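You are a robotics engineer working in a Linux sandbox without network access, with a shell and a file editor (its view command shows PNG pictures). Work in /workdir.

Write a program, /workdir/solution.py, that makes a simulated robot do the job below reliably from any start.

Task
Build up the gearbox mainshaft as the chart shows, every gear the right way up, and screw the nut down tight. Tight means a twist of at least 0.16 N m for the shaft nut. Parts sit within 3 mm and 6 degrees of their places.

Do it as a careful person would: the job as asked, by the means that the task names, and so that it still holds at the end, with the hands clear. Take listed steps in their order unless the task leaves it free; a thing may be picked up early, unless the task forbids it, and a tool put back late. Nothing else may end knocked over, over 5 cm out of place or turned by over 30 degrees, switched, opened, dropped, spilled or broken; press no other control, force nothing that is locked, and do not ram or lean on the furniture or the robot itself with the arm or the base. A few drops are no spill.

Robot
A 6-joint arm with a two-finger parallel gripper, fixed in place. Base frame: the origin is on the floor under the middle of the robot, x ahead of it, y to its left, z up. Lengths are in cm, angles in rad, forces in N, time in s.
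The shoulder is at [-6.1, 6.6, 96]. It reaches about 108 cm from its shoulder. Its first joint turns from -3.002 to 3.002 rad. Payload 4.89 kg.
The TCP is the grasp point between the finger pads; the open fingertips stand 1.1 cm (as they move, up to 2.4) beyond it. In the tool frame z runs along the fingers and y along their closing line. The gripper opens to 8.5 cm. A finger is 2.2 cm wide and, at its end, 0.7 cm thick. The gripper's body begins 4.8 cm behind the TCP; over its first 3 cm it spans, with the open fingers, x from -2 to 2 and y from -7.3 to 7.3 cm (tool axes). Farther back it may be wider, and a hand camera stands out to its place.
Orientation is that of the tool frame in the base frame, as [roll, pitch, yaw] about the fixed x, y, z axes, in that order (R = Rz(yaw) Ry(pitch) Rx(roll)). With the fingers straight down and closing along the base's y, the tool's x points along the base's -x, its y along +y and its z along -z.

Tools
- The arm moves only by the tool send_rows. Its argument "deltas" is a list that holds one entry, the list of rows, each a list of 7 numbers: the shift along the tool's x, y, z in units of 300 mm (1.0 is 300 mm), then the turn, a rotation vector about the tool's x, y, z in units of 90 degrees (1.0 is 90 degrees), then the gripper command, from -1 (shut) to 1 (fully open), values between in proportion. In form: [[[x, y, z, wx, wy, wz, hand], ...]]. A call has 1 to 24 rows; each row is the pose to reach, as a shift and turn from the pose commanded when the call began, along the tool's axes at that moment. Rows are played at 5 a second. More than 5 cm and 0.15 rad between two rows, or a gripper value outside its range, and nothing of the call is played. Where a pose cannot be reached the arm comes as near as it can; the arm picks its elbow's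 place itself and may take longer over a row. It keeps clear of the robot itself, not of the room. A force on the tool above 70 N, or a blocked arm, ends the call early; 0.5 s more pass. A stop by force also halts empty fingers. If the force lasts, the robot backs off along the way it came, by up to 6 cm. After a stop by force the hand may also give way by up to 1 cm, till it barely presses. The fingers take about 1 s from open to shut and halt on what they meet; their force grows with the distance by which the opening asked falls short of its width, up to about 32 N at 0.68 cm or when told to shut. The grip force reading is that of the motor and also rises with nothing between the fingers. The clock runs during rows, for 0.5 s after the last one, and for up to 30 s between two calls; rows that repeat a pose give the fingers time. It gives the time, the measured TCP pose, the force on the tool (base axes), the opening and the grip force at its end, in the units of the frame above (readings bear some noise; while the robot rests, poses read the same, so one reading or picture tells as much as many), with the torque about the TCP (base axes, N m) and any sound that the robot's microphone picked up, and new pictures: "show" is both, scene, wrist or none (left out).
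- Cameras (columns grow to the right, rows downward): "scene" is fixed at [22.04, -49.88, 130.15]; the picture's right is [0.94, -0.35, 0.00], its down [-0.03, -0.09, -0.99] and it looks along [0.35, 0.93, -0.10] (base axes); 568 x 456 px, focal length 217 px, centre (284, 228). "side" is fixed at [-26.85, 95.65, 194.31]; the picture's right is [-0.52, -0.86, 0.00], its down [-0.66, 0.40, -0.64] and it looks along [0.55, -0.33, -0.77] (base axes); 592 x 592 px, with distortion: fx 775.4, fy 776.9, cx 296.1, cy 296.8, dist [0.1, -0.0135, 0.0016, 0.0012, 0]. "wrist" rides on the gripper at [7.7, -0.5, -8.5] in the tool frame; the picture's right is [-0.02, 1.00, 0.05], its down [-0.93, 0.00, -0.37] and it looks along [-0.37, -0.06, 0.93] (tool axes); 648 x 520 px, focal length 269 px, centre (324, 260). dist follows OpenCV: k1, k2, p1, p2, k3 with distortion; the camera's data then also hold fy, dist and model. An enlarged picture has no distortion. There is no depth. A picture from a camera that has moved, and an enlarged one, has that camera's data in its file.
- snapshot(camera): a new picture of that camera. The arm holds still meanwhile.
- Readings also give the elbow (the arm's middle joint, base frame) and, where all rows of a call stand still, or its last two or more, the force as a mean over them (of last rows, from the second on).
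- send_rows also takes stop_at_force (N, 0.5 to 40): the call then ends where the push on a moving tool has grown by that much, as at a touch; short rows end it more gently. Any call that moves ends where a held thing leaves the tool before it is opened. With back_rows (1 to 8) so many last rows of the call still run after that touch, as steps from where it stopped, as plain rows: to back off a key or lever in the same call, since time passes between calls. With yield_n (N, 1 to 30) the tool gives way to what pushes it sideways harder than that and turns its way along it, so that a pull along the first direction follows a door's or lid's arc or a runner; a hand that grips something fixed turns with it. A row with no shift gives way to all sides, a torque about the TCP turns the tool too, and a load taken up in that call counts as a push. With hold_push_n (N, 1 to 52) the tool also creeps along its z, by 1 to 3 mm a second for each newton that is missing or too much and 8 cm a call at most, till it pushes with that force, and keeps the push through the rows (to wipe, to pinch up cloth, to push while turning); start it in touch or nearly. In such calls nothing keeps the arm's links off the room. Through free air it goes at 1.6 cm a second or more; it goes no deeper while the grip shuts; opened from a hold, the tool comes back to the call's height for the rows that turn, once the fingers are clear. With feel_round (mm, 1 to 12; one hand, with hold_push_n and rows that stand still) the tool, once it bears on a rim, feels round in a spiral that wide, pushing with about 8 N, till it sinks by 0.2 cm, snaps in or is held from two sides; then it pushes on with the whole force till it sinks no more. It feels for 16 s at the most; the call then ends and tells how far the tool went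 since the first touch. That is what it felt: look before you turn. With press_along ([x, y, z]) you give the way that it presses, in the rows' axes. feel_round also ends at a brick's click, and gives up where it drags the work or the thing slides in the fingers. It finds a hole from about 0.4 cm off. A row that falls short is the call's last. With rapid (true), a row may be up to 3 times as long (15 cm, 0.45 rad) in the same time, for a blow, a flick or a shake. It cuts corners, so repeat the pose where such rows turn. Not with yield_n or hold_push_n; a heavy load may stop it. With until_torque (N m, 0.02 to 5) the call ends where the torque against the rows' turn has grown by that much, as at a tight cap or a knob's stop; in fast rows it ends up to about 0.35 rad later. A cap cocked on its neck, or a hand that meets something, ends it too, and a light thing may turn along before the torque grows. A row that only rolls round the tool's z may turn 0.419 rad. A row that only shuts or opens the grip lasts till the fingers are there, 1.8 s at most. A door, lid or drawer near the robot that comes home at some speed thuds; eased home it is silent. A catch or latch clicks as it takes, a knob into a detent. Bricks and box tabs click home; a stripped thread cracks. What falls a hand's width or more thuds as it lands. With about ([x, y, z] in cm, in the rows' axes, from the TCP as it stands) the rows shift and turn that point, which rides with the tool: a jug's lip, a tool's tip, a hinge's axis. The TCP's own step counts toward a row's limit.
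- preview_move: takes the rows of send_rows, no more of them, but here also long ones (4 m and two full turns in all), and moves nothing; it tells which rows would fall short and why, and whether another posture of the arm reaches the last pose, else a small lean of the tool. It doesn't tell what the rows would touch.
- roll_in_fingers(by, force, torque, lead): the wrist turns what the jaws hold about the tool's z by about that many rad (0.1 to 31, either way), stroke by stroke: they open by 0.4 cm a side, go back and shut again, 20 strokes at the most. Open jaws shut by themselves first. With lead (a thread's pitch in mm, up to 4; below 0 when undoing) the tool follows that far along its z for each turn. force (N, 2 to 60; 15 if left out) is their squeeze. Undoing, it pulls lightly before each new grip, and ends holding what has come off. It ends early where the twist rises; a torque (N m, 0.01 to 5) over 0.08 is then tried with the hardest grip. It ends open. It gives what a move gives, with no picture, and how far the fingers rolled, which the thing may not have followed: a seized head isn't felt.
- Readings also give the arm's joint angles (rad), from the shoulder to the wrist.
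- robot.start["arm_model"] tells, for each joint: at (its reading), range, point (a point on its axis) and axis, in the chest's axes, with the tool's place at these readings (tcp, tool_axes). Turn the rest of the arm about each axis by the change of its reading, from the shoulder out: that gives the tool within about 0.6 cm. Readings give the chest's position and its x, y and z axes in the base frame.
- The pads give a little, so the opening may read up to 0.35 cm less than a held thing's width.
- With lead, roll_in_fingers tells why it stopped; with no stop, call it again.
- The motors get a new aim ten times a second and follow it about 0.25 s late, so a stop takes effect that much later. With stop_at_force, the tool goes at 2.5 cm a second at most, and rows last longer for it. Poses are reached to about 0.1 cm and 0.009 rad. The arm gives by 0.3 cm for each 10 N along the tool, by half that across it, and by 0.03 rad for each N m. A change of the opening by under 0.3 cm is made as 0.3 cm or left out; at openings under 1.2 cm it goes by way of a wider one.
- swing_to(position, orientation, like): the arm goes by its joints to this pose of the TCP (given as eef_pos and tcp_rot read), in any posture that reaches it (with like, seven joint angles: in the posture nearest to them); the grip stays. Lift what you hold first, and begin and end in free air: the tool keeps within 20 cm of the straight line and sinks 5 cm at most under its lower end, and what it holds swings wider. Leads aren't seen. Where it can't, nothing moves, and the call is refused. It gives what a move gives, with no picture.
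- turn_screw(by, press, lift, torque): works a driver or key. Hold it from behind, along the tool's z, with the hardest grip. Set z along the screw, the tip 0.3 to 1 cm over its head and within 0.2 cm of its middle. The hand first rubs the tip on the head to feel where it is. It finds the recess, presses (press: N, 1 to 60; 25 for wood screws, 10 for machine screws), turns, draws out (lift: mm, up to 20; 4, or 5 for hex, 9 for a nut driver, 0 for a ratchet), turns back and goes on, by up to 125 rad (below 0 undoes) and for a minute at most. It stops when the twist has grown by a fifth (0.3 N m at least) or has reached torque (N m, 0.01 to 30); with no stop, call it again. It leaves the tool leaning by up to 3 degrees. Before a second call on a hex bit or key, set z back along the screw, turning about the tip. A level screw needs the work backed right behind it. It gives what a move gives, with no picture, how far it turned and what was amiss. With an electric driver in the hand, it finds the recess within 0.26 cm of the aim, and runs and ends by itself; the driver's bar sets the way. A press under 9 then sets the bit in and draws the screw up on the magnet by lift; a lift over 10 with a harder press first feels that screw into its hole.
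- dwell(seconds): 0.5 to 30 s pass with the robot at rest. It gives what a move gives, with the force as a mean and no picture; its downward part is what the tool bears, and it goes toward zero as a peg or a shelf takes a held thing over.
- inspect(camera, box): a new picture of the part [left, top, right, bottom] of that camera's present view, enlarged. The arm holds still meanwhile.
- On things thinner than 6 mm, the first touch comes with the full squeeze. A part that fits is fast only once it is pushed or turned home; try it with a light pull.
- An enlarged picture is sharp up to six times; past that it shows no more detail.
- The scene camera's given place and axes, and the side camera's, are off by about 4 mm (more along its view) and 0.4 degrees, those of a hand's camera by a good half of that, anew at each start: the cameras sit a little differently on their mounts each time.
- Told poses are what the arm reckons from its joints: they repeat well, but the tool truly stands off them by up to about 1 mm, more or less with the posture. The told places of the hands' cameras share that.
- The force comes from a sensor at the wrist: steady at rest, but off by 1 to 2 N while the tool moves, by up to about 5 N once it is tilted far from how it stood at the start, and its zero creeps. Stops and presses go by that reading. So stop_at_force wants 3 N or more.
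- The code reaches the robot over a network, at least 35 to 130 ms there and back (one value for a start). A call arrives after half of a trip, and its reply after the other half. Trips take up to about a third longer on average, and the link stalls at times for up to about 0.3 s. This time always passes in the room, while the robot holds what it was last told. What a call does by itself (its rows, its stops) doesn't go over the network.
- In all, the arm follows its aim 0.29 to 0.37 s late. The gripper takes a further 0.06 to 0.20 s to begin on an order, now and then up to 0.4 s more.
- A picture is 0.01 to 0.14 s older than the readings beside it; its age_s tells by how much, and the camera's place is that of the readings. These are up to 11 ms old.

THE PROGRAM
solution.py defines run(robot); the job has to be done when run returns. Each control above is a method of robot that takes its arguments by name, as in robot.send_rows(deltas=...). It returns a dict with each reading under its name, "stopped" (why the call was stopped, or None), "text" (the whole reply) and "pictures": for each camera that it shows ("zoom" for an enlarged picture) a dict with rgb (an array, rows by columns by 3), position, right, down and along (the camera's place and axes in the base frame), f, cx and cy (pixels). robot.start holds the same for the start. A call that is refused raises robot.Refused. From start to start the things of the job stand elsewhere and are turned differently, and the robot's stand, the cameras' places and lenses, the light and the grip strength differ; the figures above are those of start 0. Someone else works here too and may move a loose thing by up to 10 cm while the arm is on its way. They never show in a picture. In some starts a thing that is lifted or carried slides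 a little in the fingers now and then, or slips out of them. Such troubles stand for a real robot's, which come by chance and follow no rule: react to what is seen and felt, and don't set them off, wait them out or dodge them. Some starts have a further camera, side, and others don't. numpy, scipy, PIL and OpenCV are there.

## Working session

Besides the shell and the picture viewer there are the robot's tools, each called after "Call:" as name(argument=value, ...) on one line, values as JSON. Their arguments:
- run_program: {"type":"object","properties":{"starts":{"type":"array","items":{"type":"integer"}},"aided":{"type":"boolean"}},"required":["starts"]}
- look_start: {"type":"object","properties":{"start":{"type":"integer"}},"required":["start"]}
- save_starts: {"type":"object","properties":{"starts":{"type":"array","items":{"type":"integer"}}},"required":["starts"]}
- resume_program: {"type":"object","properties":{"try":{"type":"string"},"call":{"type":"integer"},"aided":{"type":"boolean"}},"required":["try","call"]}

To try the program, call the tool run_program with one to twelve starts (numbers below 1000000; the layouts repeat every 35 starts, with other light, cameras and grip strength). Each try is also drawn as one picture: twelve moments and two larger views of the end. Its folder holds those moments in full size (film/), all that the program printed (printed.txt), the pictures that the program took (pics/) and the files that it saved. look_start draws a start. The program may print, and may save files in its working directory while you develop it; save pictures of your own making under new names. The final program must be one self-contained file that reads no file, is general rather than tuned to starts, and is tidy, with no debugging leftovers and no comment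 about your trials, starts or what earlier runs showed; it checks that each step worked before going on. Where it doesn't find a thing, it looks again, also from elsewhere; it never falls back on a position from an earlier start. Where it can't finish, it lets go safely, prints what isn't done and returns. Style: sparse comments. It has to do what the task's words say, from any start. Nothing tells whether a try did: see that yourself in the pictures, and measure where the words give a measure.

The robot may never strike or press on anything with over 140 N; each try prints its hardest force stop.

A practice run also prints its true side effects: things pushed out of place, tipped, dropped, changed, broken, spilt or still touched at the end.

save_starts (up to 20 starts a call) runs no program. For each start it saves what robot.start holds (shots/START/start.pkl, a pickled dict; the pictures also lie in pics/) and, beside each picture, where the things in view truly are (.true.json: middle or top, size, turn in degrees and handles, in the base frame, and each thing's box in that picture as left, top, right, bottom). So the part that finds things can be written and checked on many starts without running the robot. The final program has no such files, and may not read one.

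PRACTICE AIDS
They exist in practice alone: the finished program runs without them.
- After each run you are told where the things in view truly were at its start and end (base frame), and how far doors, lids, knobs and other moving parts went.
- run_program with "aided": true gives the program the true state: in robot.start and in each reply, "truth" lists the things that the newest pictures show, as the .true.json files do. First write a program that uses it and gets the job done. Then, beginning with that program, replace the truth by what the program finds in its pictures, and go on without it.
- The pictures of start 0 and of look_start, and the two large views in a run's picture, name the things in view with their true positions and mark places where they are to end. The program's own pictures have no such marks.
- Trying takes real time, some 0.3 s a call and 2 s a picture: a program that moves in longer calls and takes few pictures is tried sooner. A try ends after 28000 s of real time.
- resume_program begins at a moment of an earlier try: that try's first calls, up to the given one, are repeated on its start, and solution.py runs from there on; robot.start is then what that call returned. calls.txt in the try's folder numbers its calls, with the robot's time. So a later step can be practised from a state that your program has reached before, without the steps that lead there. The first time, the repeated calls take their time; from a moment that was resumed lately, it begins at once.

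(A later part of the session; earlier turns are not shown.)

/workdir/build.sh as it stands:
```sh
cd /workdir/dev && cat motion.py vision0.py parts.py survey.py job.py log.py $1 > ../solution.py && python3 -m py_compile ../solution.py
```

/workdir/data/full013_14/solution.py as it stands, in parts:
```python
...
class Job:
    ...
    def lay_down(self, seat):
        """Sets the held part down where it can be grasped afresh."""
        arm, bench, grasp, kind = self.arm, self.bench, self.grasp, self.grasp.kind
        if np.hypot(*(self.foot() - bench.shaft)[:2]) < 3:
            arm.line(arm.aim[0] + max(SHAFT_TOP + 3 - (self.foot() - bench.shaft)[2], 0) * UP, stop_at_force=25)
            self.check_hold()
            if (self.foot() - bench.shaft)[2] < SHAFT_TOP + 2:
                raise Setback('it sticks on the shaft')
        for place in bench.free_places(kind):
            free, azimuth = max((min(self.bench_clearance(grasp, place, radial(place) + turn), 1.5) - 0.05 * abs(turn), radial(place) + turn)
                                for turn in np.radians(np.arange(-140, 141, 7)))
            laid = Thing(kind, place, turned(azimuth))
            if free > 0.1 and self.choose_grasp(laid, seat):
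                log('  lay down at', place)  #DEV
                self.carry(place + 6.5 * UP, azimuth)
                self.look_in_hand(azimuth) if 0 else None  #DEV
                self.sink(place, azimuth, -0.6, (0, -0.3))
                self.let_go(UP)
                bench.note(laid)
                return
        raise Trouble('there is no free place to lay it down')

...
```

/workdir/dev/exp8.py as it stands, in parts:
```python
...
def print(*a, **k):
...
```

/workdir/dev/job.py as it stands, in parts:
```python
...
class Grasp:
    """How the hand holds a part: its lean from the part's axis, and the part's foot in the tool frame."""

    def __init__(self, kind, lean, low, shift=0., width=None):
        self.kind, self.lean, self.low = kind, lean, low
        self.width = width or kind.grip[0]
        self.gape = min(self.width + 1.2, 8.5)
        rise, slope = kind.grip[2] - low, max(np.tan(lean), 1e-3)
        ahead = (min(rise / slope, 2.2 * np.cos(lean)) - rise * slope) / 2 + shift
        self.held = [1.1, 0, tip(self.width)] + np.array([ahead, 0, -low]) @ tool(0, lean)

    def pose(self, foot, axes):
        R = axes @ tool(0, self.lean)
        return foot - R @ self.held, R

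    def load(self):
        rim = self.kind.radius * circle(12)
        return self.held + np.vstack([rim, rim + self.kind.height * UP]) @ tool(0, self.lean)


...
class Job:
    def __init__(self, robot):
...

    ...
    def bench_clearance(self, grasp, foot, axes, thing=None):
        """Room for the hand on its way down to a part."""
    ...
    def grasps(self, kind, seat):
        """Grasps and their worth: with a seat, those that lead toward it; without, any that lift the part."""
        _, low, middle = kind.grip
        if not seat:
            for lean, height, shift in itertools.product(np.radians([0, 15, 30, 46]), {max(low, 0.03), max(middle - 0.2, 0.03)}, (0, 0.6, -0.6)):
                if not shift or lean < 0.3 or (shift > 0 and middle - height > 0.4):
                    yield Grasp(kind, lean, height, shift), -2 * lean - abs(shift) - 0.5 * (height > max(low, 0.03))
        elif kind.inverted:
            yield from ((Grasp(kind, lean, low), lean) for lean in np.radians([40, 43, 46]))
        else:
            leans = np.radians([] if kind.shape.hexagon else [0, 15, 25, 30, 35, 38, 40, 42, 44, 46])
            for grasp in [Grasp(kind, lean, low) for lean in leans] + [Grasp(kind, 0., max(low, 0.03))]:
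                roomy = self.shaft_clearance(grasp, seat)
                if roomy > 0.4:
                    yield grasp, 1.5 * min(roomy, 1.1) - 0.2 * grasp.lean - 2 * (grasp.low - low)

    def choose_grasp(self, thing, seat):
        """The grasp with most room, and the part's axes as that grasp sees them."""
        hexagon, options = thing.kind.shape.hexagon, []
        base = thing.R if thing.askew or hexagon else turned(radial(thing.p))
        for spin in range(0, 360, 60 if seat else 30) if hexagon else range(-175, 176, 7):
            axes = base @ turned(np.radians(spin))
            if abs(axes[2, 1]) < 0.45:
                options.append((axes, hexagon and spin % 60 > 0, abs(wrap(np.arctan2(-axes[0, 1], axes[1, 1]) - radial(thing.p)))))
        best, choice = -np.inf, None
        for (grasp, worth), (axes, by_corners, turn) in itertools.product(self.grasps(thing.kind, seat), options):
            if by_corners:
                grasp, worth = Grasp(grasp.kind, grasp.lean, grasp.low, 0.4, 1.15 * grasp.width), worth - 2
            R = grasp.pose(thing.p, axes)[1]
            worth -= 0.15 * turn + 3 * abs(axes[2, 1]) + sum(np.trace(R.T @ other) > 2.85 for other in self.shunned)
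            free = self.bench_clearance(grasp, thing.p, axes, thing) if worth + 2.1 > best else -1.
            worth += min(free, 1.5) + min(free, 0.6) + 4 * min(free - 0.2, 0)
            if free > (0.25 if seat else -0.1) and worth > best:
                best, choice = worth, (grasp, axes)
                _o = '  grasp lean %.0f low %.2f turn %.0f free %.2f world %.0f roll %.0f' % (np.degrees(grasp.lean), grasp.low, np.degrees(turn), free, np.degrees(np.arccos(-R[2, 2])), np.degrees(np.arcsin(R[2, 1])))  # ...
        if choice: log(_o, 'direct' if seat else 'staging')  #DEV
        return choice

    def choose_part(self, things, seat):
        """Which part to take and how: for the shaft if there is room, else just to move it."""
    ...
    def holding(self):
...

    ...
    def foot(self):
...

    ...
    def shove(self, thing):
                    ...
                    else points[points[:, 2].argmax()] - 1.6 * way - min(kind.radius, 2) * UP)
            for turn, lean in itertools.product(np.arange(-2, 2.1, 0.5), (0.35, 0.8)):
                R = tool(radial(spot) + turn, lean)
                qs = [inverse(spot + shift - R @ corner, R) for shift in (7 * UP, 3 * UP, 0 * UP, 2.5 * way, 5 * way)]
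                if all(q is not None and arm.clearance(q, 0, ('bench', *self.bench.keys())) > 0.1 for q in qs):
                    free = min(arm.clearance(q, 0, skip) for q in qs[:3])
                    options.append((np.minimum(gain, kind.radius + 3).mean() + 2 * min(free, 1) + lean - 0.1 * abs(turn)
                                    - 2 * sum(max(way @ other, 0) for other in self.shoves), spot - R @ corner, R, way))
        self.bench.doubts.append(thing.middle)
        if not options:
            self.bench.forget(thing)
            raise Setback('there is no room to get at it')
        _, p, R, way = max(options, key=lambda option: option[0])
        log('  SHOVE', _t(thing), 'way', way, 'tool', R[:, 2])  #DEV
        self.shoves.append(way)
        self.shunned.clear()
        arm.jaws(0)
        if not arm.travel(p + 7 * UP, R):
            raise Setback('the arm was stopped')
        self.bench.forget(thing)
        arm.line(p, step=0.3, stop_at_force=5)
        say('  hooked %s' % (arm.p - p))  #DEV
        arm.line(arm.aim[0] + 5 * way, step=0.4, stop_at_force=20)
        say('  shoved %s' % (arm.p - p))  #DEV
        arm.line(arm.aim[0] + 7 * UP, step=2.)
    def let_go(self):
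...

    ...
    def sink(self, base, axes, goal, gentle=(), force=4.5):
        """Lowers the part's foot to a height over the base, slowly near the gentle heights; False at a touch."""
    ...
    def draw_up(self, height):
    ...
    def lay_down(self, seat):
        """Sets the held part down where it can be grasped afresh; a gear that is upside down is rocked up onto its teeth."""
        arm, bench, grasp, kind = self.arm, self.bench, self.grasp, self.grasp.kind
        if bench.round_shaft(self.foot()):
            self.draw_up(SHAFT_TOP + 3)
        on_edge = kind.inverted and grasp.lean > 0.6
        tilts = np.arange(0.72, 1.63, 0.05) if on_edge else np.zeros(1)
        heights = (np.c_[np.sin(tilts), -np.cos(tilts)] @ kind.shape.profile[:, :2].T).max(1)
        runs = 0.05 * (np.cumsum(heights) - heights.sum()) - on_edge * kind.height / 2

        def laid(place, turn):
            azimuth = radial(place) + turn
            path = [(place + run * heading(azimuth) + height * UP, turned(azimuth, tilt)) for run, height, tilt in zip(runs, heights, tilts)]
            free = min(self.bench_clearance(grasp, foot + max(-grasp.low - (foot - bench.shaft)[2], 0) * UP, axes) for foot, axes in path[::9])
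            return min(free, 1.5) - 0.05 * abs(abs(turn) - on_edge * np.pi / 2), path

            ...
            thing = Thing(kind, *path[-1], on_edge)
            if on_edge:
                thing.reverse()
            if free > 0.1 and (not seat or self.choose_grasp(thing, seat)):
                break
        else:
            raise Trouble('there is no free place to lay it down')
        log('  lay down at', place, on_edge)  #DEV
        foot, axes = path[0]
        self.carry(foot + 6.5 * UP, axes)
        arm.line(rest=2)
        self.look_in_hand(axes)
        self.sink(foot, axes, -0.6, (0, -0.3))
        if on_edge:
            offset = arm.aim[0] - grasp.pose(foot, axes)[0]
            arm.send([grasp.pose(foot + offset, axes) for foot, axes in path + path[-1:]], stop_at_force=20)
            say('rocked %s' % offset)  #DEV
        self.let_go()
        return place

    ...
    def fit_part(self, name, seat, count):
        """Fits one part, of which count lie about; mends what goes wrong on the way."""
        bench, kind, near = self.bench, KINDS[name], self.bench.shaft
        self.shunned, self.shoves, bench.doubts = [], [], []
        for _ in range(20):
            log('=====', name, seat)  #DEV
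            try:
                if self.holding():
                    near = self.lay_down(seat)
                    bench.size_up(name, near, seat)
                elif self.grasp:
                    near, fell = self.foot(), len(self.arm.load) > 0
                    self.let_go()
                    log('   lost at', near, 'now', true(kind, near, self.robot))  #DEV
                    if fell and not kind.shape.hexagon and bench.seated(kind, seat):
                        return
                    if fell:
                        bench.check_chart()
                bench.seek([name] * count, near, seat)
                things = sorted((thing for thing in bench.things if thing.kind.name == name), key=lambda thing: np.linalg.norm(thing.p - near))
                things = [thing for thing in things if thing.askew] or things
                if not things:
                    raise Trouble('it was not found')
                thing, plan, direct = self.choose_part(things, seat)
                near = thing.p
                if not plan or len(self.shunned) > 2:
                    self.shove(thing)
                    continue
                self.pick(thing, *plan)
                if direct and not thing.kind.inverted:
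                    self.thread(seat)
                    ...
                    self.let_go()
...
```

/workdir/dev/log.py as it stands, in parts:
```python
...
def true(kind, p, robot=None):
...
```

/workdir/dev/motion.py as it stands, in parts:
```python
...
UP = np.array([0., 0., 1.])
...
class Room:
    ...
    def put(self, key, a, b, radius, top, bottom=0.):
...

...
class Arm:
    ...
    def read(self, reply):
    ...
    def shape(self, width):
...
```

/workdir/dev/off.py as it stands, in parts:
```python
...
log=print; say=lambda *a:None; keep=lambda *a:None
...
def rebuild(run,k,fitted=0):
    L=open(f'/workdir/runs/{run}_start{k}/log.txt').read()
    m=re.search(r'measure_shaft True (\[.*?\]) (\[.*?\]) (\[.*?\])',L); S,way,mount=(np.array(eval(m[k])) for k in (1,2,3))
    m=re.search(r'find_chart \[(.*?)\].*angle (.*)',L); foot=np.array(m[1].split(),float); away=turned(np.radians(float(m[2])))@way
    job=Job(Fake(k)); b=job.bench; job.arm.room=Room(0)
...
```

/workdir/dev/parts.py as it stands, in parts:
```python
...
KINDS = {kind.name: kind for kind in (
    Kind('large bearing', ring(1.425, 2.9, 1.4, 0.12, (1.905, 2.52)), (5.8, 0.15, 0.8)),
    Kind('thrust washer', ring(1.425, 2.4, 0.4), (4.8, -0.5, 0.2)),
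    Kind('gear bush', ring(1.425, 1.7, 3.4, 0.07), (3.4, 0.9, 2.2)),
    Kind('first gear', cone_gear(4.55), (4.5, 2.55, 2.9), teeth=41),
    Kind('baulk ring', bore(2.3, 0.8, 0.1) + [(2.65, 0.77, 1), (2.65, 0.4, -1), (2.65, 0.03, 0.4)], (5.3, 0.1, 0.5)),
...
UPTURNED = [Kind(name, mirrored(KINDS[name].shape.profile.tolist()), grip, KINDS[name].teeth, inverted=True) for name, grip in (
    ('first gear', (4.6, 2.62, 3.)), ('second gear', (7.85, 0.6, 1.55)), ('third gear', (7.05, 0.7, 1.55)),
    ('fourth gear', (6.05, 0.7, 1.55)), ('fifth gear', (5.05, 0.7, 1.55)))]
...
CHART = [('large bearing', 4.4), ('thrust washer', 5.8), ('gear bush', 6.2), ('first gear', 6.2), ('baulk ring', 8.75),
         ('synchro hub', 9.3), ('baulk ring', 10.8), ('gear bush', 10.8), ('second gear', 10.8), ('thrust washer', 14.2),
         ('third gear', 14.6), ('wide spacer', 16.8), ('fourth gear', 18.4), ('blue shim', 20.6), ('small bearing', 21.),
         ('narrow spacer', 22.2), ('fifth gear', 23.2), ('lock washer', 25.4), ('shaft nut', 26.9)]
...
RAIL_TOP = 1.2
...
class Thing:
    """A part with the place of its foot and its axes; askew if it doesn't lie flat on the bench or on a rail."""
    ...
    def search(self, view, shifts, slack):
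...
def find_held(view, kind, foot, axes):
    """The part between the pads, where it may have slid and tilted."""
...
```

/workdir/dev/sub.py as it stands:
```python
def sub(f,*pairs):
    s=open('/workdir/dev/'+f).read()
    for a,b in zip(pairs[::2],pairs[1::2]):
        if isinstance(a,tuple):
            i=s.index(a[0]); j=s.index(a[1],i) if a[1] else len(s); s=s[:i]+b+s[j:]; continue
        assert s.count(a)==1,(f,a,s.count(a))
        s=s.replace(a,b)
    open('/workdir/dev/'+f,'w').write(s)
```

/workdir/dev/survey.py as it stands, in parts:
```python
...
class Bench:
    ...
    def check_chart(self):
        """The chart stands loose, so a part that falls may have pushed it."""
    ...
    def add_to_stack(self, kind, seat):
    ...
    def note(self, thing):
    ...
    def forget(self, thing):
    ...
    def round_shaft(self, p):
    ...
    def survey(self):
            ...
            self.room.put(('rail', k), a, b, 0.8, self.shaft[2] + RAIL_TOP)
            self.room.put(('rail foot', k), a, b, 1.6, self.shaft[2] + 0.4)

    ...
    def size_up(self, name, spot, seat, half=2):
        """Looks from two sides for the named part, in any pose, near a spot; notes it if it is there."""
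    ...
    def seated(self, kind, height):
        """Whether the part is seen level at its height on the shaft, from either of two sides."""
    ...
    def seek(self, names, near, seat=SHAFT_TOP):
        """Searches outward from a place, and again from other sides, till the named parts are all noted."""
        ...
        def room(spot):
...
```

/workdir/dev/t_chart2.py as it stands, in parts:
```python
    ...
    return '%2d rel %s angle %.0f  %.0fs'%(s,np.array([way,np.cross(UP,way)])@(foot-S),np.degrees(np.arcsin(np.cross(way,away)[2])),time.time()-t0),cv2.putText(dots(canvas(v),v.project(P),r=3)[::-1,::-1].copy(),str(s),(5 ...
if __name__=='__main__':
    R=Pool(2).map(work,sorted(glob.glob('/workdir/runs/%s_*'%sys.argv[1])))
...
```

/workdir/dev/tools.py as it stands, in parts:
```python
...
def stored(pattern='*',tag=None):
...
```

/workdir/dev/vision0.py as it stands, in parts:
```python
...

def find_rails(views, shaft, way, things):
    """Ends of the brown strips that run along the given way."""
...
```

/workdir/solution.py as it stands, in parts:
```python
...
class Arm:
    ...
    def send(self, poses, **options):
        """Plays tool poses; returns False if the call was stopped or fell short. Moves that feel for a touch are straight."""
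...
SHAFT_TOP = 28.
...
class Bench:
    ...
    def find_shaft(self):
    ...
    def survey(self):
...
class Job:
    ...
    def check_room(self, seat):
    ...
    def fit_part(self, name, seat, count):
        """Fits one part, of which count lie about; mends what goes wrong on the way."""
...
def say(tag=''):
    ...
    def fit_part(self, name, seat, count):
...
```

```bash
cd /workdir && python3 - <<'E'
exec(open('dev/sub.py').read())
sub('job.py',
('        for _ in range(20):','                bench.seek([name]'),'''        for attempt in range(20):
            log('=====', name, seat)  #DEV
            try:
                fell = len(self.arm.load) > 0 and not self.holding()
                if self.holding():
                    near = self.lay_down(seat)
                    bench.size_up(name, near, seat)
                elif self.grasp:
                    near = self.foot()
                    self.let_go()
                    log('   lost at', near, 'now', true(kind, near, self.robot))  #DEV
                if attempt and (fell or bench.round_shaft(near)) and not kind.shape.hexagon and bench.seated(kind, seat):
                    return
                if fell:
                    bench.check_chart()
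''',
'''                thing, plan, direct = self.choose_part(things, seat)
''','''                if np.linalg.norm(things[0].p - bench.shaft - seat * UP) < 0.24 and things[0].R[2, 2] > 0.997 and not kind.shape.hexagon:
                    return bench.forget(things[0])
                thing, plan, direct = self.choose_part(things, seat)
''',
'''        self.bench.doubts.append(thing.middle)
''','''        self.bench.doubts.append(thing.middle)
        self.shunned.clear()
''',
'''        self.shoves.append(way)
        self.shunned.clear()
''','''        self.shoves.append(way)
''')
E
cat > dev/t_lay.py <<'E'
exec(open('/workdir/dev/off.py').read())
from multiprocessing import Pool
cv2.setNumThreads(1)
def layout(f):
    run,k=re.search(r'(\d+)_start(\d+)',f).groups(); L=open(f).read(); j=rebuild(run,int(k)); b=j.bench
    for m in re.finditer(r'note (.*?) \[(.*?)\]',L[:L.index('=====')]):
        if m[1] in KINDS: b.note(Thing(KINDS[m[1]],np.array(m[2].split(),float)))
    b.places=[t.p for t in b.things]; B=np.array([b.way,np.cross(UP,b.way)])
    for i,(p,q) in enumerate(eval(re.search(r'find_rails (.*)',L)[1])):
        p,q=b.shaft+p@B,b.shaft+q@B; b.room.put(('rail',i),p,q,.8,b.shaft[2]+RAIL_TOP); b.room.put(('rail foot',i),p,q,1.6,b.shaft[2]+.4)
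    return j
def work(f):
    globals()['log']=lambda *a:None
    j=layout(f); b=j.bench; out=[]
    for n,s in CHART:
        T=sorted((t for t in b.things if t.kind.name==n),key=lambda t:np.linalg.norm(t.p-b.shaft))
        if not T: out.append('?'+n); continue
        t,plan,direct=j.choose_part(T,s)
        if not direct: out.append(n+(' staged' if plan else ' NONE'))
        b.forget(t); b.add_to_stack(KINDS[n],s)
    return '%s: %s'%(f.split('/')[-2][9:],', '.join(out))
if __name__=='__main__':
    F={}
    for f in sorted(glob.glob('/workdir/runs/*/log.txt')):
        L=open(f).read()
        if '=====' in L and 'find_rails' in L and 'find_chart' in L and 'measure_shaft True' in L: F[int(re.search(r'start(\d+)',f)[1])%35]=f
    print(' | '.join(Pool(2).map(work,[F[k] for k in sorted(F)])))
E
time python3 dev/t_lay.py
cat > /tmp/t.py <<'E'
exec(open('/workdir/dev/off.py').read())
for e in stored('017_start1[46]','hand'):
    if e['data'][0]=='first gear':
        v=EV(e); foot,axes=e['data'][1:3]; t0=time.time(); s=find_held(v,[KINDS['first gear'],UPTURNED[0]][int(axes[2,2]<.5)],foot,axes); print(v.name,(s.p-foot)@axes,'%.0f m %.2f %.1fs'%(np.degrees(np.arcsin(s.R[:,2]@axes[:,0])),s.match,time.time()-t0))
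E
python3 /tmp/t.py | awk 'NR%2'
```

```text
0: small bearing staged | 1: lock washer staged | 2: shaft nut staged | 3: shaft nut staged | 4: lock washer staged, shaft nut staged | 5:  | 6: shaft nut staged | 7: baulk ring staged, shaft nut staged | 9: synchro hub staged | 10:  | 11: ?fourth gear | 12:  | 13:  | 14: shaft nut staged | 16: thrust washer staged | 17:  | 18:  | 19:  | 21:  | 22: blue shim staged | 23:  | 24: shaft nut staged | 25:  | 27: 
017_start14 1881 [2.15 0.01 0.66] -40 m 0.69 0.9s
017_start14 1990 [2.   0.   0.57] -37 m 0.68 0.9s
017_start14 2074 [2.1  0.03 0.81] -43 m 0.65 0.9s
017_start14 2220 [ 0.03 -0.03 -0.05] 2 m 0.16 1.0s
017_start14 2335 [-0.    0.02 -0.29] 0 m 0.75 1.1s
017_start16 1030 [ 2.43 -0.02  1.14] -52 m 0.76 1.1s
017_start16 1113 [ 1.93 -0.02  0.61] -38 m 0.67 1.0s
017_start16 1196 [ 2.52 -0.01  1.15] -52 m 0.73 1.0s
017_start16 2099 [0.18 0.01 0.13] 14 m 0.25 1.0s
017_start16 2105 [ 2.17 -0.    0.5 ] -42 m 0.74 1.0s
017_start16 2118 [ 1.93 -0.    0.34] -37 m 0.72 1.0s
017_start16 2163 [ 0.01  0.01 -0.04] -0 m 0.53 1.0s<string>:106: RuntimeWarning: invalid value encountered in arccos
<string>:106: RuntimeWarning: invalid value encountered in arccos

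real	3m7.821s
user	5m48.181s
sys	0m0.159s
```

```bash
cd /workdir && grep -l "note fourth gear^" runs/0[01]*/log.txt; ls -d runs/*_start11; cat > dev/exp9.py <<'E'

class Done(Exception): pass
def _thread(self, seat):
    self.check_room(seat); name = self.grasp.kind.name
    self.bench.size_up(name, self.lay_down(seat), seat); raise Done
def run(robot):
    job = Job(robot); job.bench.find_shaft(); job.bench.survey(); job.bench.check_chart()
    Job.thread = _thread
    for k in range(5):
        for rep in range(2):
            name = UPTURNED[k].name
            KINDS[name], UPTURNED[k] = UPTURNED[k], KINDS[name]; KINDS[name].inverted = False; UPTURNED[k].inverted = True
            try: job.fit_part(name, dict(CHART)[name] + rep / 100, 1)
            except Done: log('DONE')
            except Exception as e: log(_tb.format_exc()); print('CRASH', repr(e)); return
_print = print
def print(*a, **k):
    if k: return _print(*a, **k)
    if 'trying again' not in a[0]: _print(*[str(x)[:90] for x in a])
E
sh build.sh exp9.py; python3 dev/lint.py solution.py | grep -v "unused local"
```

```text
runs/013_start11
unused globals {'_time', 'run'}
unused attrs set()
```

Call:
run_program(starts=[16,11], aided=true)

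```text
start 16: the program ran to its end; ended at 972 s after 446 calls; force stops 0; side effects: ms first is still touched; picture: runs/018_start16/film.png
truly, at the start (base frame, cm): large bearing middle [63.4, -58.1, 75.6], turned -27.0 degrees; thrust washer middle [86.7, -19.8, 76.3], turned -135.0 degrees; gear bush middle [84.0, -8.6, 76.6], turned 145.0 degrees; first gear middle [64.3, -32.1, 76.6], turned -122.0 degrees; baulk ring middle [72.5, -45.0, 75.3], turned -139.0 degrees; synchro hub middle [41.2, -51.1, 75.8], turned 17.0 degrees; baulk ring middle [96.9, -15.6, 75.3], turned -161.0 degrees; gear bush middle [44.5, -45.3, 76.6], turned -158.0 degrees; second gear middle [51.9, -57.2, 76.6], turned -139.0 degrees; thrust washer middle [79.4, -14.3, 76.3], turned -125.0 degrees; third gear middle [63.1, -75.0, 76.0], turned -133.0 degrees; wide spacer middle [48.1, -34.3, 75.7], turned 164.0 degrees; fourth gear middle [53.9, -37.0, 76.0], turned 154.0 degrees; blue shim middle [34.4, -68.6, 76.3], turned -121.0 degrees; small bearing middle [37.7, -61.3, 75.5], turned 143.0 degrees; narrow spacer middle [30.4, -62.2, 75.4], turned -73.0 degrees
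truly, at the end (base frame, cm): large bearing middle [63.4, -58.1, 75.6], turned -27.0 degrees; thrust washer middle [86.7, -19.8, 76.3], turned -135.0 degrees; gear bush middle [84.0, -8.6, 76.6], turned 145.0 degrees; first gear middle [59.3, -25.3, 83.0], turned -167.0 degrees; baulk ring middle [72.5, -45.0, 75.3], turned -139.0 degrees; synchro hub middle [41.2, -51.1, 75.8], turned 17.0 degrees; baulk ring middle [96.9, -15.6, 75.3], turned -161.0 degrees; gear bush middle [44.5, -45.3, 76.6], turned -158.0 degrees; second gear middle [51.9, -57.2, 76.6], turned -139.0 degrees; thrust washer middle [79.4, -14.3, 76.3], turned -125.0 degrees; third gear middle [63.1, -75.0, 76.0], turned -133.0 degrees; wide spacer middle [48.1, -34.3, 75.7], turned 164.0 degrees; fourth gear middle [53.9, -37.0, 76.0], turned 154.0 degrees; blue shim middle [34.4, -68.6, 76.3], turned -121.0 degrees; small bearing middle [37.7, -61.3, 75.5], turned 143.0 degrees; narrow spacer middle [30.4, -62.2, 75.4], turned -73.0 degrees
CRASH Trouble('it could not be fitted')

start 11: the program ran to its end; ended at 1289 s after 469 calls; force stops 0; side effects: ms first is still touched; picture: runs/018_start11/film.png
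truly, at the start (base frame, cm): large bearing middle [43.1, 55.2, 75.4], turned 134.0 degrees; thrust washer middle [21.9, 79.6, 76.1], turned -49.0 degrees; gear bush middle [52.4, 45.0, 76.4], turned 53.0 degrees; first gear middle [39.0, 70.7, 76.4], turned -42.0 degrees; baulk ring middle [65.8, 63.3, 75.1], turned -126.0 degrees; synchro hub middle [44.2, 82.3, 75.6], turned -52.0 degrees; baulk ring middle [23.3, 96.6, 75.1], turned 44.0 degrees; gear bush middle [71.1, 55.6, 76.4], turned -65.0 degrees; second gear middle [32.0, 61.2, 76.4], turned -63.0 degrees; thrust washer middle [27.5, 84.1, 76.1], turned -44.0 degrees; third gear middle [29.5, 72.0, 75.8], turned 66.0 degrees; wide spacer middle [48.6, 37.1, 75.5], turned 167.0 degrees; fourth gear middle [79.4, 37.2, 75.8], turned -126.0 degrees; blue shim middle [33.5, 89.6, 76.1], turned -51.0 degrees; small bearing middle [60.5, 31.7, 75.3], turned -105.0 degrees; narrow spacer middle [44.1, 40.8, 75.2], turned -70.0 degrees
truly, at the end (base frame, cm): large bearing middle [43.1, 55.2, 75.4], turned 134.0 degrees; thrust washer middle [21.9, 79.6, 76.1], turned -49.0 degrees; gear bush middle [52.4, 45.0, 76.4], turned 53.0 degrees; first gear middle [70.1, 42.9, 82.8], turned 43.0 degrees; baulk ring middle [65.8, 63.3, 75.1], turned -126.0 degrees; synchro hub middle [44.2, 82.3, 75.6], turned -52.0 degrees; baulk ring middle [23.3, 96.6, 75.1], turned 44.0 degrees; gear bush middle [71.1, 55.6, 76.4], turned -65.0 degrees; second gear middle [32.0, 61.2, 76.4], turned -63.0 degrees; thrust washer middle [27.5, 84.1, 76.1], turned -44.0 degrees; third gear middle [29.5, 72.0, 75.8], turned 66.0 degrees; wide spacer middle [48.6, 37.1, 75.5], turned 167.0 degrees; fourth gear middle [79.4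, 37.2, 75.8], turned -126.0 degrees; blue shim middle [33.5, 89.6, 76.1], turned -51.0 degrees; small bearing middle [60.5, 31.7, 75.3], turned -105.0 degrees; narrow spacer middle [44.1, 40.8, 75.2], turned -70.0 degrees
CRASH Trouble('it could not be fitted')
```

```bash
cd /workdir; cat > dev/f.sh <<'E'
sed -E 's/T \[[^]]*\] //; s/ g [0-9.]+//; s/stopped in row.*asked.*//; s/size_up \[[^]]*\]/size_up/; s/ +/ /g' | grep -v "=====\|note\| shut\| down \[\|SETBACK it is not in" | cut -c1-${1:-115}
E
python3 dev/drops.py 018; grep -h find_chart runs/018*/log.txt; for s in 16 11; do sed -n '/=====/,$p' runs/018_start$s/log.txt | sh dev/f.sh | head -16; done
```

```text
11 [1 parts 0 drops] firgea6.2 Fs2FsFs2FsFsFsFsFs2FsFs2FsFsFsFs2FsFsFsFsFs#
16 [1 parts 3 drops] firgea6.2 FsFsFsF!sFsFsFs!(0)..sFsFs!(0)..sFsFsFsFsFsFsFsFs#
  39.7 find_chart [67.16 76.93 74.59] rel [22.69  5.62] angle 6
 118.6 find_chart [67.36 76.93 74.59] rel [22.84  5.49] angle 6
  38.5 find_chart [ 86.56 -44.93  74.89] rel [20.89 17.29] angle -6
 113.3 find_chart [ 86.56 -45.53  74.89] rel [21.27 16.82] angle -5
 457.4 find_chart [ 86.76 -45.33  74.89] rel [21.3  17.11] angle -5
 588.0 find_chart [ 86.76 -45.33  74.89] rel [21.3  17.11] angle -5
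 113.3 grasp lean 46 low 2.55 turn 0 free 2.50 world 46 roll 0 direct
 119.8 look [ 0.07 -0.03 -0.03] m 0.76 true [-0.09 -0.05 0.05] tilt 0
 127.3 lifted | F [ 0.9 2.3 -7.5] w 4.44
 127.3 grasp lean 44 low 2.62 turn 90 free 5.64 world 43 roll -5 direct
 127.3 lay down at [ 59.44 -24.86 74.89] True
 133.7 in hand [-0.06 -0.01 -0.01] tilt -0.1 m 0.67 true [-0.72 -0.88 -0.4 ] tilt 41 
 141.4 sank z -0.56 off [ 0.42 -0.01] | F [ 0.3 0.3 -5.3] w 4.44
 146.2 rocked [ 0. 0. -0.6] | F [1.6 5. 6.4] w 4.44
 160.0 size_up first gear^ [ 59.38 -25.05 74.93] tilt 0 m 0.89 e 2.93
 160.0 grasp lean 46 low 2.55 turn 0 free 3.03 world 46 roll 0 direct
 165.0 look [ 0.05 -0.05 -0.05] m 0.85 true [-0.04 0. 0.06] tilt 0
 172.5 lifted | F [ 0.4 2. -7.2] w 4.44
 172.5 grasp lean 44 low 2.62 turn 90 free 5.64 world 43 roll -5 direct
 172.5 lay down at [ 59.44 -24.86 74.89] True
 178.6 in hand [-0. 0.01 -0.01] tilt -0.1 m 0.68 true [-0.72 -0.83 -0.41] tilt 41 
 186.3 sank z -0.54 off [0.43 0.07] | F [ 0.4 0.4 -4.9] w 4.44
 118.6 grasp lean 46 low 2.55 turn 28 free 1.60 world 46 roll 0 direct
 124.7 look [ 0.09 0.03 -0.02] m 0.74 true [-0.18 0.06 0.14] tilt 0
 132.1 lifted | F [ 0.9 -1.2 -4.5] w 4.44
 132.1 grasp lean 46 low 2.62 turn 91 free 0.36 world 43 roll 12 direct
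 132.1 lay down at [71.06 40.28 74.59] True
 150.9 in hand [ 1.02 -0.03 0.11] tilt -21.3 m 0.57 true [ 0.46 -1.21 -0.61] tilt 19 SLID
 159.2 sank z -0.51 off [0.31 0.06] | F [ 0.3 -0.4 -5.7] w 4.44
 163.4 rocked [ 0. 0. -0.6] | F [ 0.7 -1.1 -1.9] w 4.44 
 176.7 size_up first gear^ [69.7 42.09 75.11] tilt 18 m 0.26 e -0.46
 191.2 size_up first gear^ [69.9 43.45 74.58] tilt 0 m 0.87 e 2.80
 191.2 grasp lean 46 low 2.55 turn 0 free 3.03 world 46 roll 0 direct
 196.4 look [ 0.07 0.01 -0.04] m 0.79 true [-0.07 0.04 0.15] tilt 0
 203.8 lifted | F [ 0.4 -1.3 -5. ] w 4.48
 203.8 grasp lean 46 low 2.62 turn 91 free 0.36 world 43 roll 12 direct
 203.8 lay down at [71.06 40.28 74.59] True
 221.1 in hand [ 0.62 -0. 0. ] tilt -12.4 m 0.83 true [ 0.41 -1.12 -0.43] tilt 29 SLID
```

```bash
cd /workdir && python3 - <<'E'
exec(open('dev/sub.py').read())
sub('job.py',
'''    def __init__(self, kind, lean, low, shift=0., width=None):
        self.kind, self.lean, self.low = kind, lean, low
''','''    def __init__(self, kind, lean, low, shift=0., width=None, tilts=(0.,)):
        self.kind, self.lean, self.low, self.tilts = kind, lean, low, tilts
''',
'''and the part's foot in the tool frame."""''','''and the part's foot in the tool frame.
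    tilts are those the part goes through as it is set down: a gear that is upside down is stood on its teeth."""''',
'''        elif kind.inverted:
            yield from ((Grasp(kind, lean, low), lean) for lean in np.radians([40, 43, 46]))
''','''        elif kind.inverted and kind.radius > 4.2:
            # Too wide to be held by its teeth, it would swing round its boss; the fingertips brace its face.
            yield Grasp(kind, 0., low, -0.8, tilts=np.linspace(1.19, 1.59, 9)), 0
        elif kind.inverted:
            yield from ((Grasp(kind, lean, low, tilts=(1.61,)), lean) for lean in np.radians([40, 43, 46]))
''',
('        """Sets the held part down','        def laid('),'''        """Sets the held part down where it can be grasped afresh."""
        arm, bench, grasp, kind = self.arm, self.bench, self.grasp, self.grasp.kind
        if bench.round_shaft(self.foot()):
            self.draw_up(SHAFT_TOP + 3)
        tilts = np.array(grasp.tilts if seat else [0.])
        on_edge = bool(tilts[0])
        heights = (np.c_[np.sin(tilts), -np.cos(tilts)] @ kind.shape.profile[:, :2].T).max(1)
        runs = kind.radius * (tilts - tilts[-1]) - on_edge * kind.height / 2

''',
"path[::9])","path[:1])",
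('        self.sink(foot, axes, -0.6','        self.let_go()\n        return place'),'''        self.sink(foot, axes, -0.7, (0, -0.3), 13 if len(path) > 1 else 4.5)
        if len(path) > 1:
            pivots = np.array([foot + kind.grip[2] * axes[:, 2] for foot, axes in path + path[-1:]])
            arm.send([(arm.aim[0] + shift, arm.aim[1]) for shift in pivots - pivots[0]], stop_at_force=25)
            say('rocked')  #DEV
''',
'''            free = min(self.bench_clearance(grasp, foot + max(-grasp.low - (foot - bench.shaft)[2], 0) * UP, axes) for foot, axes in path[:1])
''','''            foot, axes = path[0]
            free = self.bench_clearance(grasp, foot + max(-grasp.low - (foot - bench.shaft)[2], 0) * UP, axes)
''',
"np.degrees(np.arccos(-R[2, 2]))","np.degrees(np.arccos(min(1, -R[2, 2])))")
E
sh build.sh exp9.py; python3 dev/lint.py solution.py | grep -v "unused local"
cat > /tmp/t.py <<'E'
exec(open('/workdir/dev/t_lay.py').read().split('def work')[0])
def work(f):
    out=[]; globals()['log']=lambda *a:None
    for k in (0,1,3):
        j=layout(f); b=j.bench; kind=UPTURNED[k]; seat=dict(CHART)[kind.name]
        for n,s in CHART:
            t=min((t for t in b.things if t.kind.name==n),key=lambda t:np.linalg.norm(t.p-b.shaft)); b.forget(t)
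            if n==kind.name: break
            b.add_to_stack(KINDS[n],s)
        j.grasp=next(j.grasps(kind,seat))[0]
        def carry(foot,axes): raise KeyError(foot)
        j.carry=carry; t0=time.time()
        try: j.lay_down(seat)
        except KeyError: out.append('ok%.0f'%(time.time()-t0))
        except Trouble: out.append('NO')
    return f.split('/')[-2][9:]+':'+','.join(out)
F={}
for f in sorted(glob.glob('/workdir/runs/*/log.txt')):
    L=open(f).read()
    if '=====' in L and 'find_rails' in L and 'find_chart' in L and 'measure_shaft True' in L: F[int(re.search(r'start(\d+)',f)[1])%35]=f
print(*Pool(2).map(work,[F[k] for k in sorted(F)]))
E
time python3 /tmp/t.py; grep -m3 "fourth" runs/013_start11/log.txt runs/018_start11/log.txt | cut -c1-130
```

```text
unused globals {'run', '_time'}
unused attrs set()
0:ok0,ok1,ok1 1:ok0,ok0,ok1 2:ok0,ok1,ok1 3:ok0,ok0,ok1 4:ok2,ok1,ok1 5:ok0,ok1,ok1 6:ok0,ok1,ok1 7:ok0,ok2,ok1 9:ok0,ok1,ok0 10:ok1,ok0,ok1 11:ok0,ok0,ok1 12:ok0,ok0,ok0 13:ok0,ok0,ok1 14:ok0,ok1,ok1 16:ok0,ok1,ok1 17:ok1,ok1,ok1 18:ok1,ok0,ok1 19:ok0,ok0,ok1 21:ok2,ok0,ok1 22:ok2,ok0,ok1 23:ok0,ok0,ok1 24:ok0,ok0,ok1 25:ok1,ok1,ok1 27:ok0,ok0,ok0
runs/018_start11/log.txt:  57.8 note fourth gear [79.46 37.12 74.59] tilt 0 m 0.83 e 2.56
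real	0m24.691s
user	0m45.026s
sys	0m0.234s
```

Call:
run_program(starts=[16,11], aided=true)

```text
start 16: the program ran to its end; ended at 1338 s after 647 calls; force stops 0; side effects: ms first is still touched; picture: runs/019_start16/film.png
truly, at the start (base frame, cm): large bearing middle [63.4, -58.1, 75.6], turned -27.0 degrees; thrust washer middle [86.7, -19.8, 76.3], turned -135.0 degrees; gear bush middle [84.0, -8.6, 76.6], turned 145.0 degrees; first gear middle [64.3, -32.1, 76.6], turned -122.0 degrees; baulk ring middle [72.5, -45.0, 75.3], turned -139.0 degrees; synchro hub middle [41.2, -51.1, 75.8], turned 17.0 degrees; baulk ring middle [96.9, -15.6, 75.3], turned -161.0 degrees; gear bush middle [44.5, -45.3, 76.6], turned -158.0 degrees; second gear middle [51.9, -57.2, 76.6], turned -139.0 degrees; thrust washer middle [79.4, -14.3, 76.3], turned -125.0 degrees; third gear middle [63.1, -75.0, 76.0], turned -133.0 degrees; wide spacer middle [48.1, -34.3, 75.7], turned 164.0 degrees; fourth gear middle [53.9, -37.0, 76.0], turned 154.0 degrees; blue shim middle [34.4, -68.6, 76.3], turned -121.0 degrees; small bearing middle [37.7, -61.3, 75.5], turned 143.0 degrees; narrow spacer middle [30.4, -62.2, 75.4], turned -73.0 degrees
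truly, at the end (base frame, cm): large bearing middle [63.4, -58.1, 75.6], turned -27.0 degrees; thrust washer middle [86.7, -19.8, 76.3], turned -135.0 degrees; first gear middle [55.5, -30.6, 83.0], turned -152.0 degrees; baulk ring middle [72.5, -45.0, 75.3], turned -139.0 degrees; synchro hub middle [41.2, -51.1, 75.8], turned 17.0 degrees; baulk ring middle [96.9, -15.6, 75.3], turned -161.0 degrees; gear bush middle [44.5, -45.3, 76.6], turned -158.0 degrees; second gear middle [51.9, -57.2, 76.6], turned -139.0 degrees; third gear middle [63.1, -75.0, 76.0], turned -133.0 degrees; wide spacer middle [48.0, -34.4, 75.7], turned 164.0 degrees; fourth gear middle [52.7, -38.5, 76.0], turned 164.0 degrees; blue shim middle [34.4, -68.6, 76.3], turned -121.0 degrees; small bearing middle [37.7, -61.3, 75.5], turned 143.0 degrees; narrow spacer middle [30.4, -62.2, 75.4], turned -73.0 degrees; fifth gear middle [70.5, -18.5, 76.0], turned -18.0 degrees; lock washer middle [73.5, -9.2, 76.3], turned -134.0 degrees
CRASH Trouble('it could not be fitted')

start 11: the program ran to its end; ended at 4209 s after 1800 calls; force stops 0; side effects: ms first is still touched; picture: runs/019_start11/film.png
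truly, at the start (base frame, cm): large bearing middle [43.1, 55.2, 75.4], turned 134.0 degrees; thrust washer middle [21.9, 79.6, 76.1], turned -49.0 degrees; gear bush middle [52.4, 45.0, 76.4], turned 53.0 degrees; first gear middle [39.0, 70.7, 76.4], turned -42.0 degrees; baulk ring middle [65.8, 63.3, 75.1], turned -126.0 degrees; synchro hub middle [44.2, 82.3, 75.6], turned -52.0 degrees; baulk ring middle [23.3, 96.6, 75.1], turned 44.0 degrees; gear bush middle [71.1, 55.6, 76.4], turned -65.0 degrees; second gear middle [32.0, 61.2, 76.4], turned -63.0 degrees; thrust washer middle [27.5, 84.1, 76.1], turned -44.0 degrees; third gear middle [29.5, 72.0, 75.8], turned 66.0 degrees; wide spacer middle [48.6, 37.1, 75.5], turned 167.0 degrees; fourth gear middle [79.4, 37.2, 75.8], turned -126.0 degrees; blue shim middle [33.5, 89.6, 76.1], turned -51.0 degrees; small bearing middle [60.5, 31.7, 75.3], turned -105.0 degrees; narrow spacer middle [44.1, 40.8, 75.2], turned -70.0 degrees
truly, at the end (base frame, cm): large bearing middle [43.1, 55.2, 75.4], turned 134.0 degrees; thrust washer middle [21.9, 79.6, 76.1], turned -49.0 degrees; gear bush middle [52.4, 45.0, 76.4], turned 53.0 degrees; first gear middle [64.0, 44.9, 82.9], turned 166.0 degrees; baulk ring middle [65.8, 63.3, 75.1], turned -126.0 degrees; synchro hub middle [44.2, 82.3, 75.6], turned -52.0 degrees; baulk ring middle [23.3, 96.6, 75.1], turned 44.0 degrees; gear bush middle [71.1, 55.6, 76.4], turned -65.0 degrees; second gear middle [32.0, 61.2, 76.4], turned -63.0 degrees; thrust washer middle [27.5, 84.1, 76.1], turned -44.0 degrees; third gear middle [29.5, 72.0, 75.8], turned 66.0 degrees; wide spacer middle [48.6, 37.1, 75.5], turned 167.0 degrees; fourth gear middle [79.4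, 37.2, 75.8], turned -126.0 degrees; blue shim middle [33.5, 89.6, 76.1], turned -51.0 degrees; small bearing middle [60.5, 31.7, 75.3], turned -105.0 degrees; fifth gear middle [52.7, 74.7, 75.8], turned -178.0 degrees
CRASH Trouble('it could not be fitted')
```

```bash
cd /workdir; python3 dev/drops.py 019; for s in 16 11; do sed -n '/=====/,$p' runs/019_start$s/log.txt | sh dev/f.sh | grep -v "grasp lean\|lay down" | head -12; done
```

```text
11 [2 parts 0 drops] firgea6.2 Fs2Fs2FsFs2Fs2Fs2Fs2FsFs2Fs2Fs2l(0)sFs2Fs2Fs2FsgLsLs | firgea6.21 Fs2Fs2Fs2Fs2Fs2Fs2Fs2Fs2Fs2Fs2Fs2Fs2Fs2Fs2Fs2Fs2Fs2Fs2Fs2#
16 [2 parts 2 drops] firgea6.2 Fs2FsTLsLs | firgea6.21 Fs2Fs2!(180)..sFsFs2Fs2Fs2Fs2Fs2!(180)..sFs2Fs2Fs2Fs2Fs2FsFsFs2Fs2#
 128.7 look [ 0.04 -0.03 -0.01] m 0.92 true [-0.05 -0.04 0.07] tilt 0
 136.2 lifted | F [ 0.4 0. -6.7] w 4.44
 142.3 in hand [-0.01 0.01 -0.04] tilt -0.6 m 0.83 true [ 0.94 1.22 -1.11] tilt 68 
 149.7 STOP z -0.04 off [ 0.03 -0.06] | F [-0.3 1.2 -3.8] w 4.44 
 152.5 rocked | F [-2.1 1.1 3.8] w 4.44
 165.2 size_up first gear [ 60.8 -24.38 79.63] tilt 76 m 0.01 e -1.63
 179.9 size_up first gear^ [ 54.72 -31.2 74.95] tilt 3 m 0.88 e 2.85
 184.4 look [0.03 0.12 0.12] m 0.77 true [-0.04 -0.02 0.04] tilt 3
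 192.0 lifted | F [ 0.6 0.7 -6.7] w 4.44
 199.2 in hand [ 0.06 -0.01 -0.11] tilt -2.6 m 0.83 true [ 0.86 1.22 -1.11] tilt 66 SLID
 206.3 STOP z 0.00 off [-0.01 -0.04] | F [-1.2 0.3 -5.2] w 4.44 
 209.1 rocked | F [-1.1 1.7 5.2] w 4.44
2001.6 look [ 0.04 0.01 -0.02] m 0.87 true [-0.12 0.09 0.13] tilt 0
2009.0 lifted | F [ 0.7 -0.6 -5.3] w 4.48
2024.9 in hand [ 0.01 -0.01 -0.03] tilt -0.5 m 0.74 true [ 0.42 -1.38 -1.02] tilt 68 
2032.0 STOP z 0.03 off [-0.05 0.06] | F [ 1.1 -0.6 -0.3] w 4.48 
2034.8 rocked | F [-1.3 -1.5 9.6] w 4.48
2049.1 size_up first gear^ [66.95 36.91 77.98] tilt 62 m 0.02 e -1.63
2061.8 size_up first gear^ [63.46 45.84 74.61] tilt 0 m 0.86 e 2.76
2066.7 look [ 0.06 -0.01 -0.01] m 0.88 true [-0.12 0.07 0.13] tilt 0
2074.1 lifted | F [ 0. -0.6 -4.8] w 4.44
2085.1 in hand [-0.08 0. -0.02] tilt -0.2 m 0.73 true [ 0.52 -1.35 -0.87] tilt 68 
2092.2 STOP z 0.00 off [-0.03 0.11] | F [ 1.6 -0.4 -0.3] w 4.44 
2095.0 rocked | F [ 0.4 -0.5 8.2] w 4.44
```

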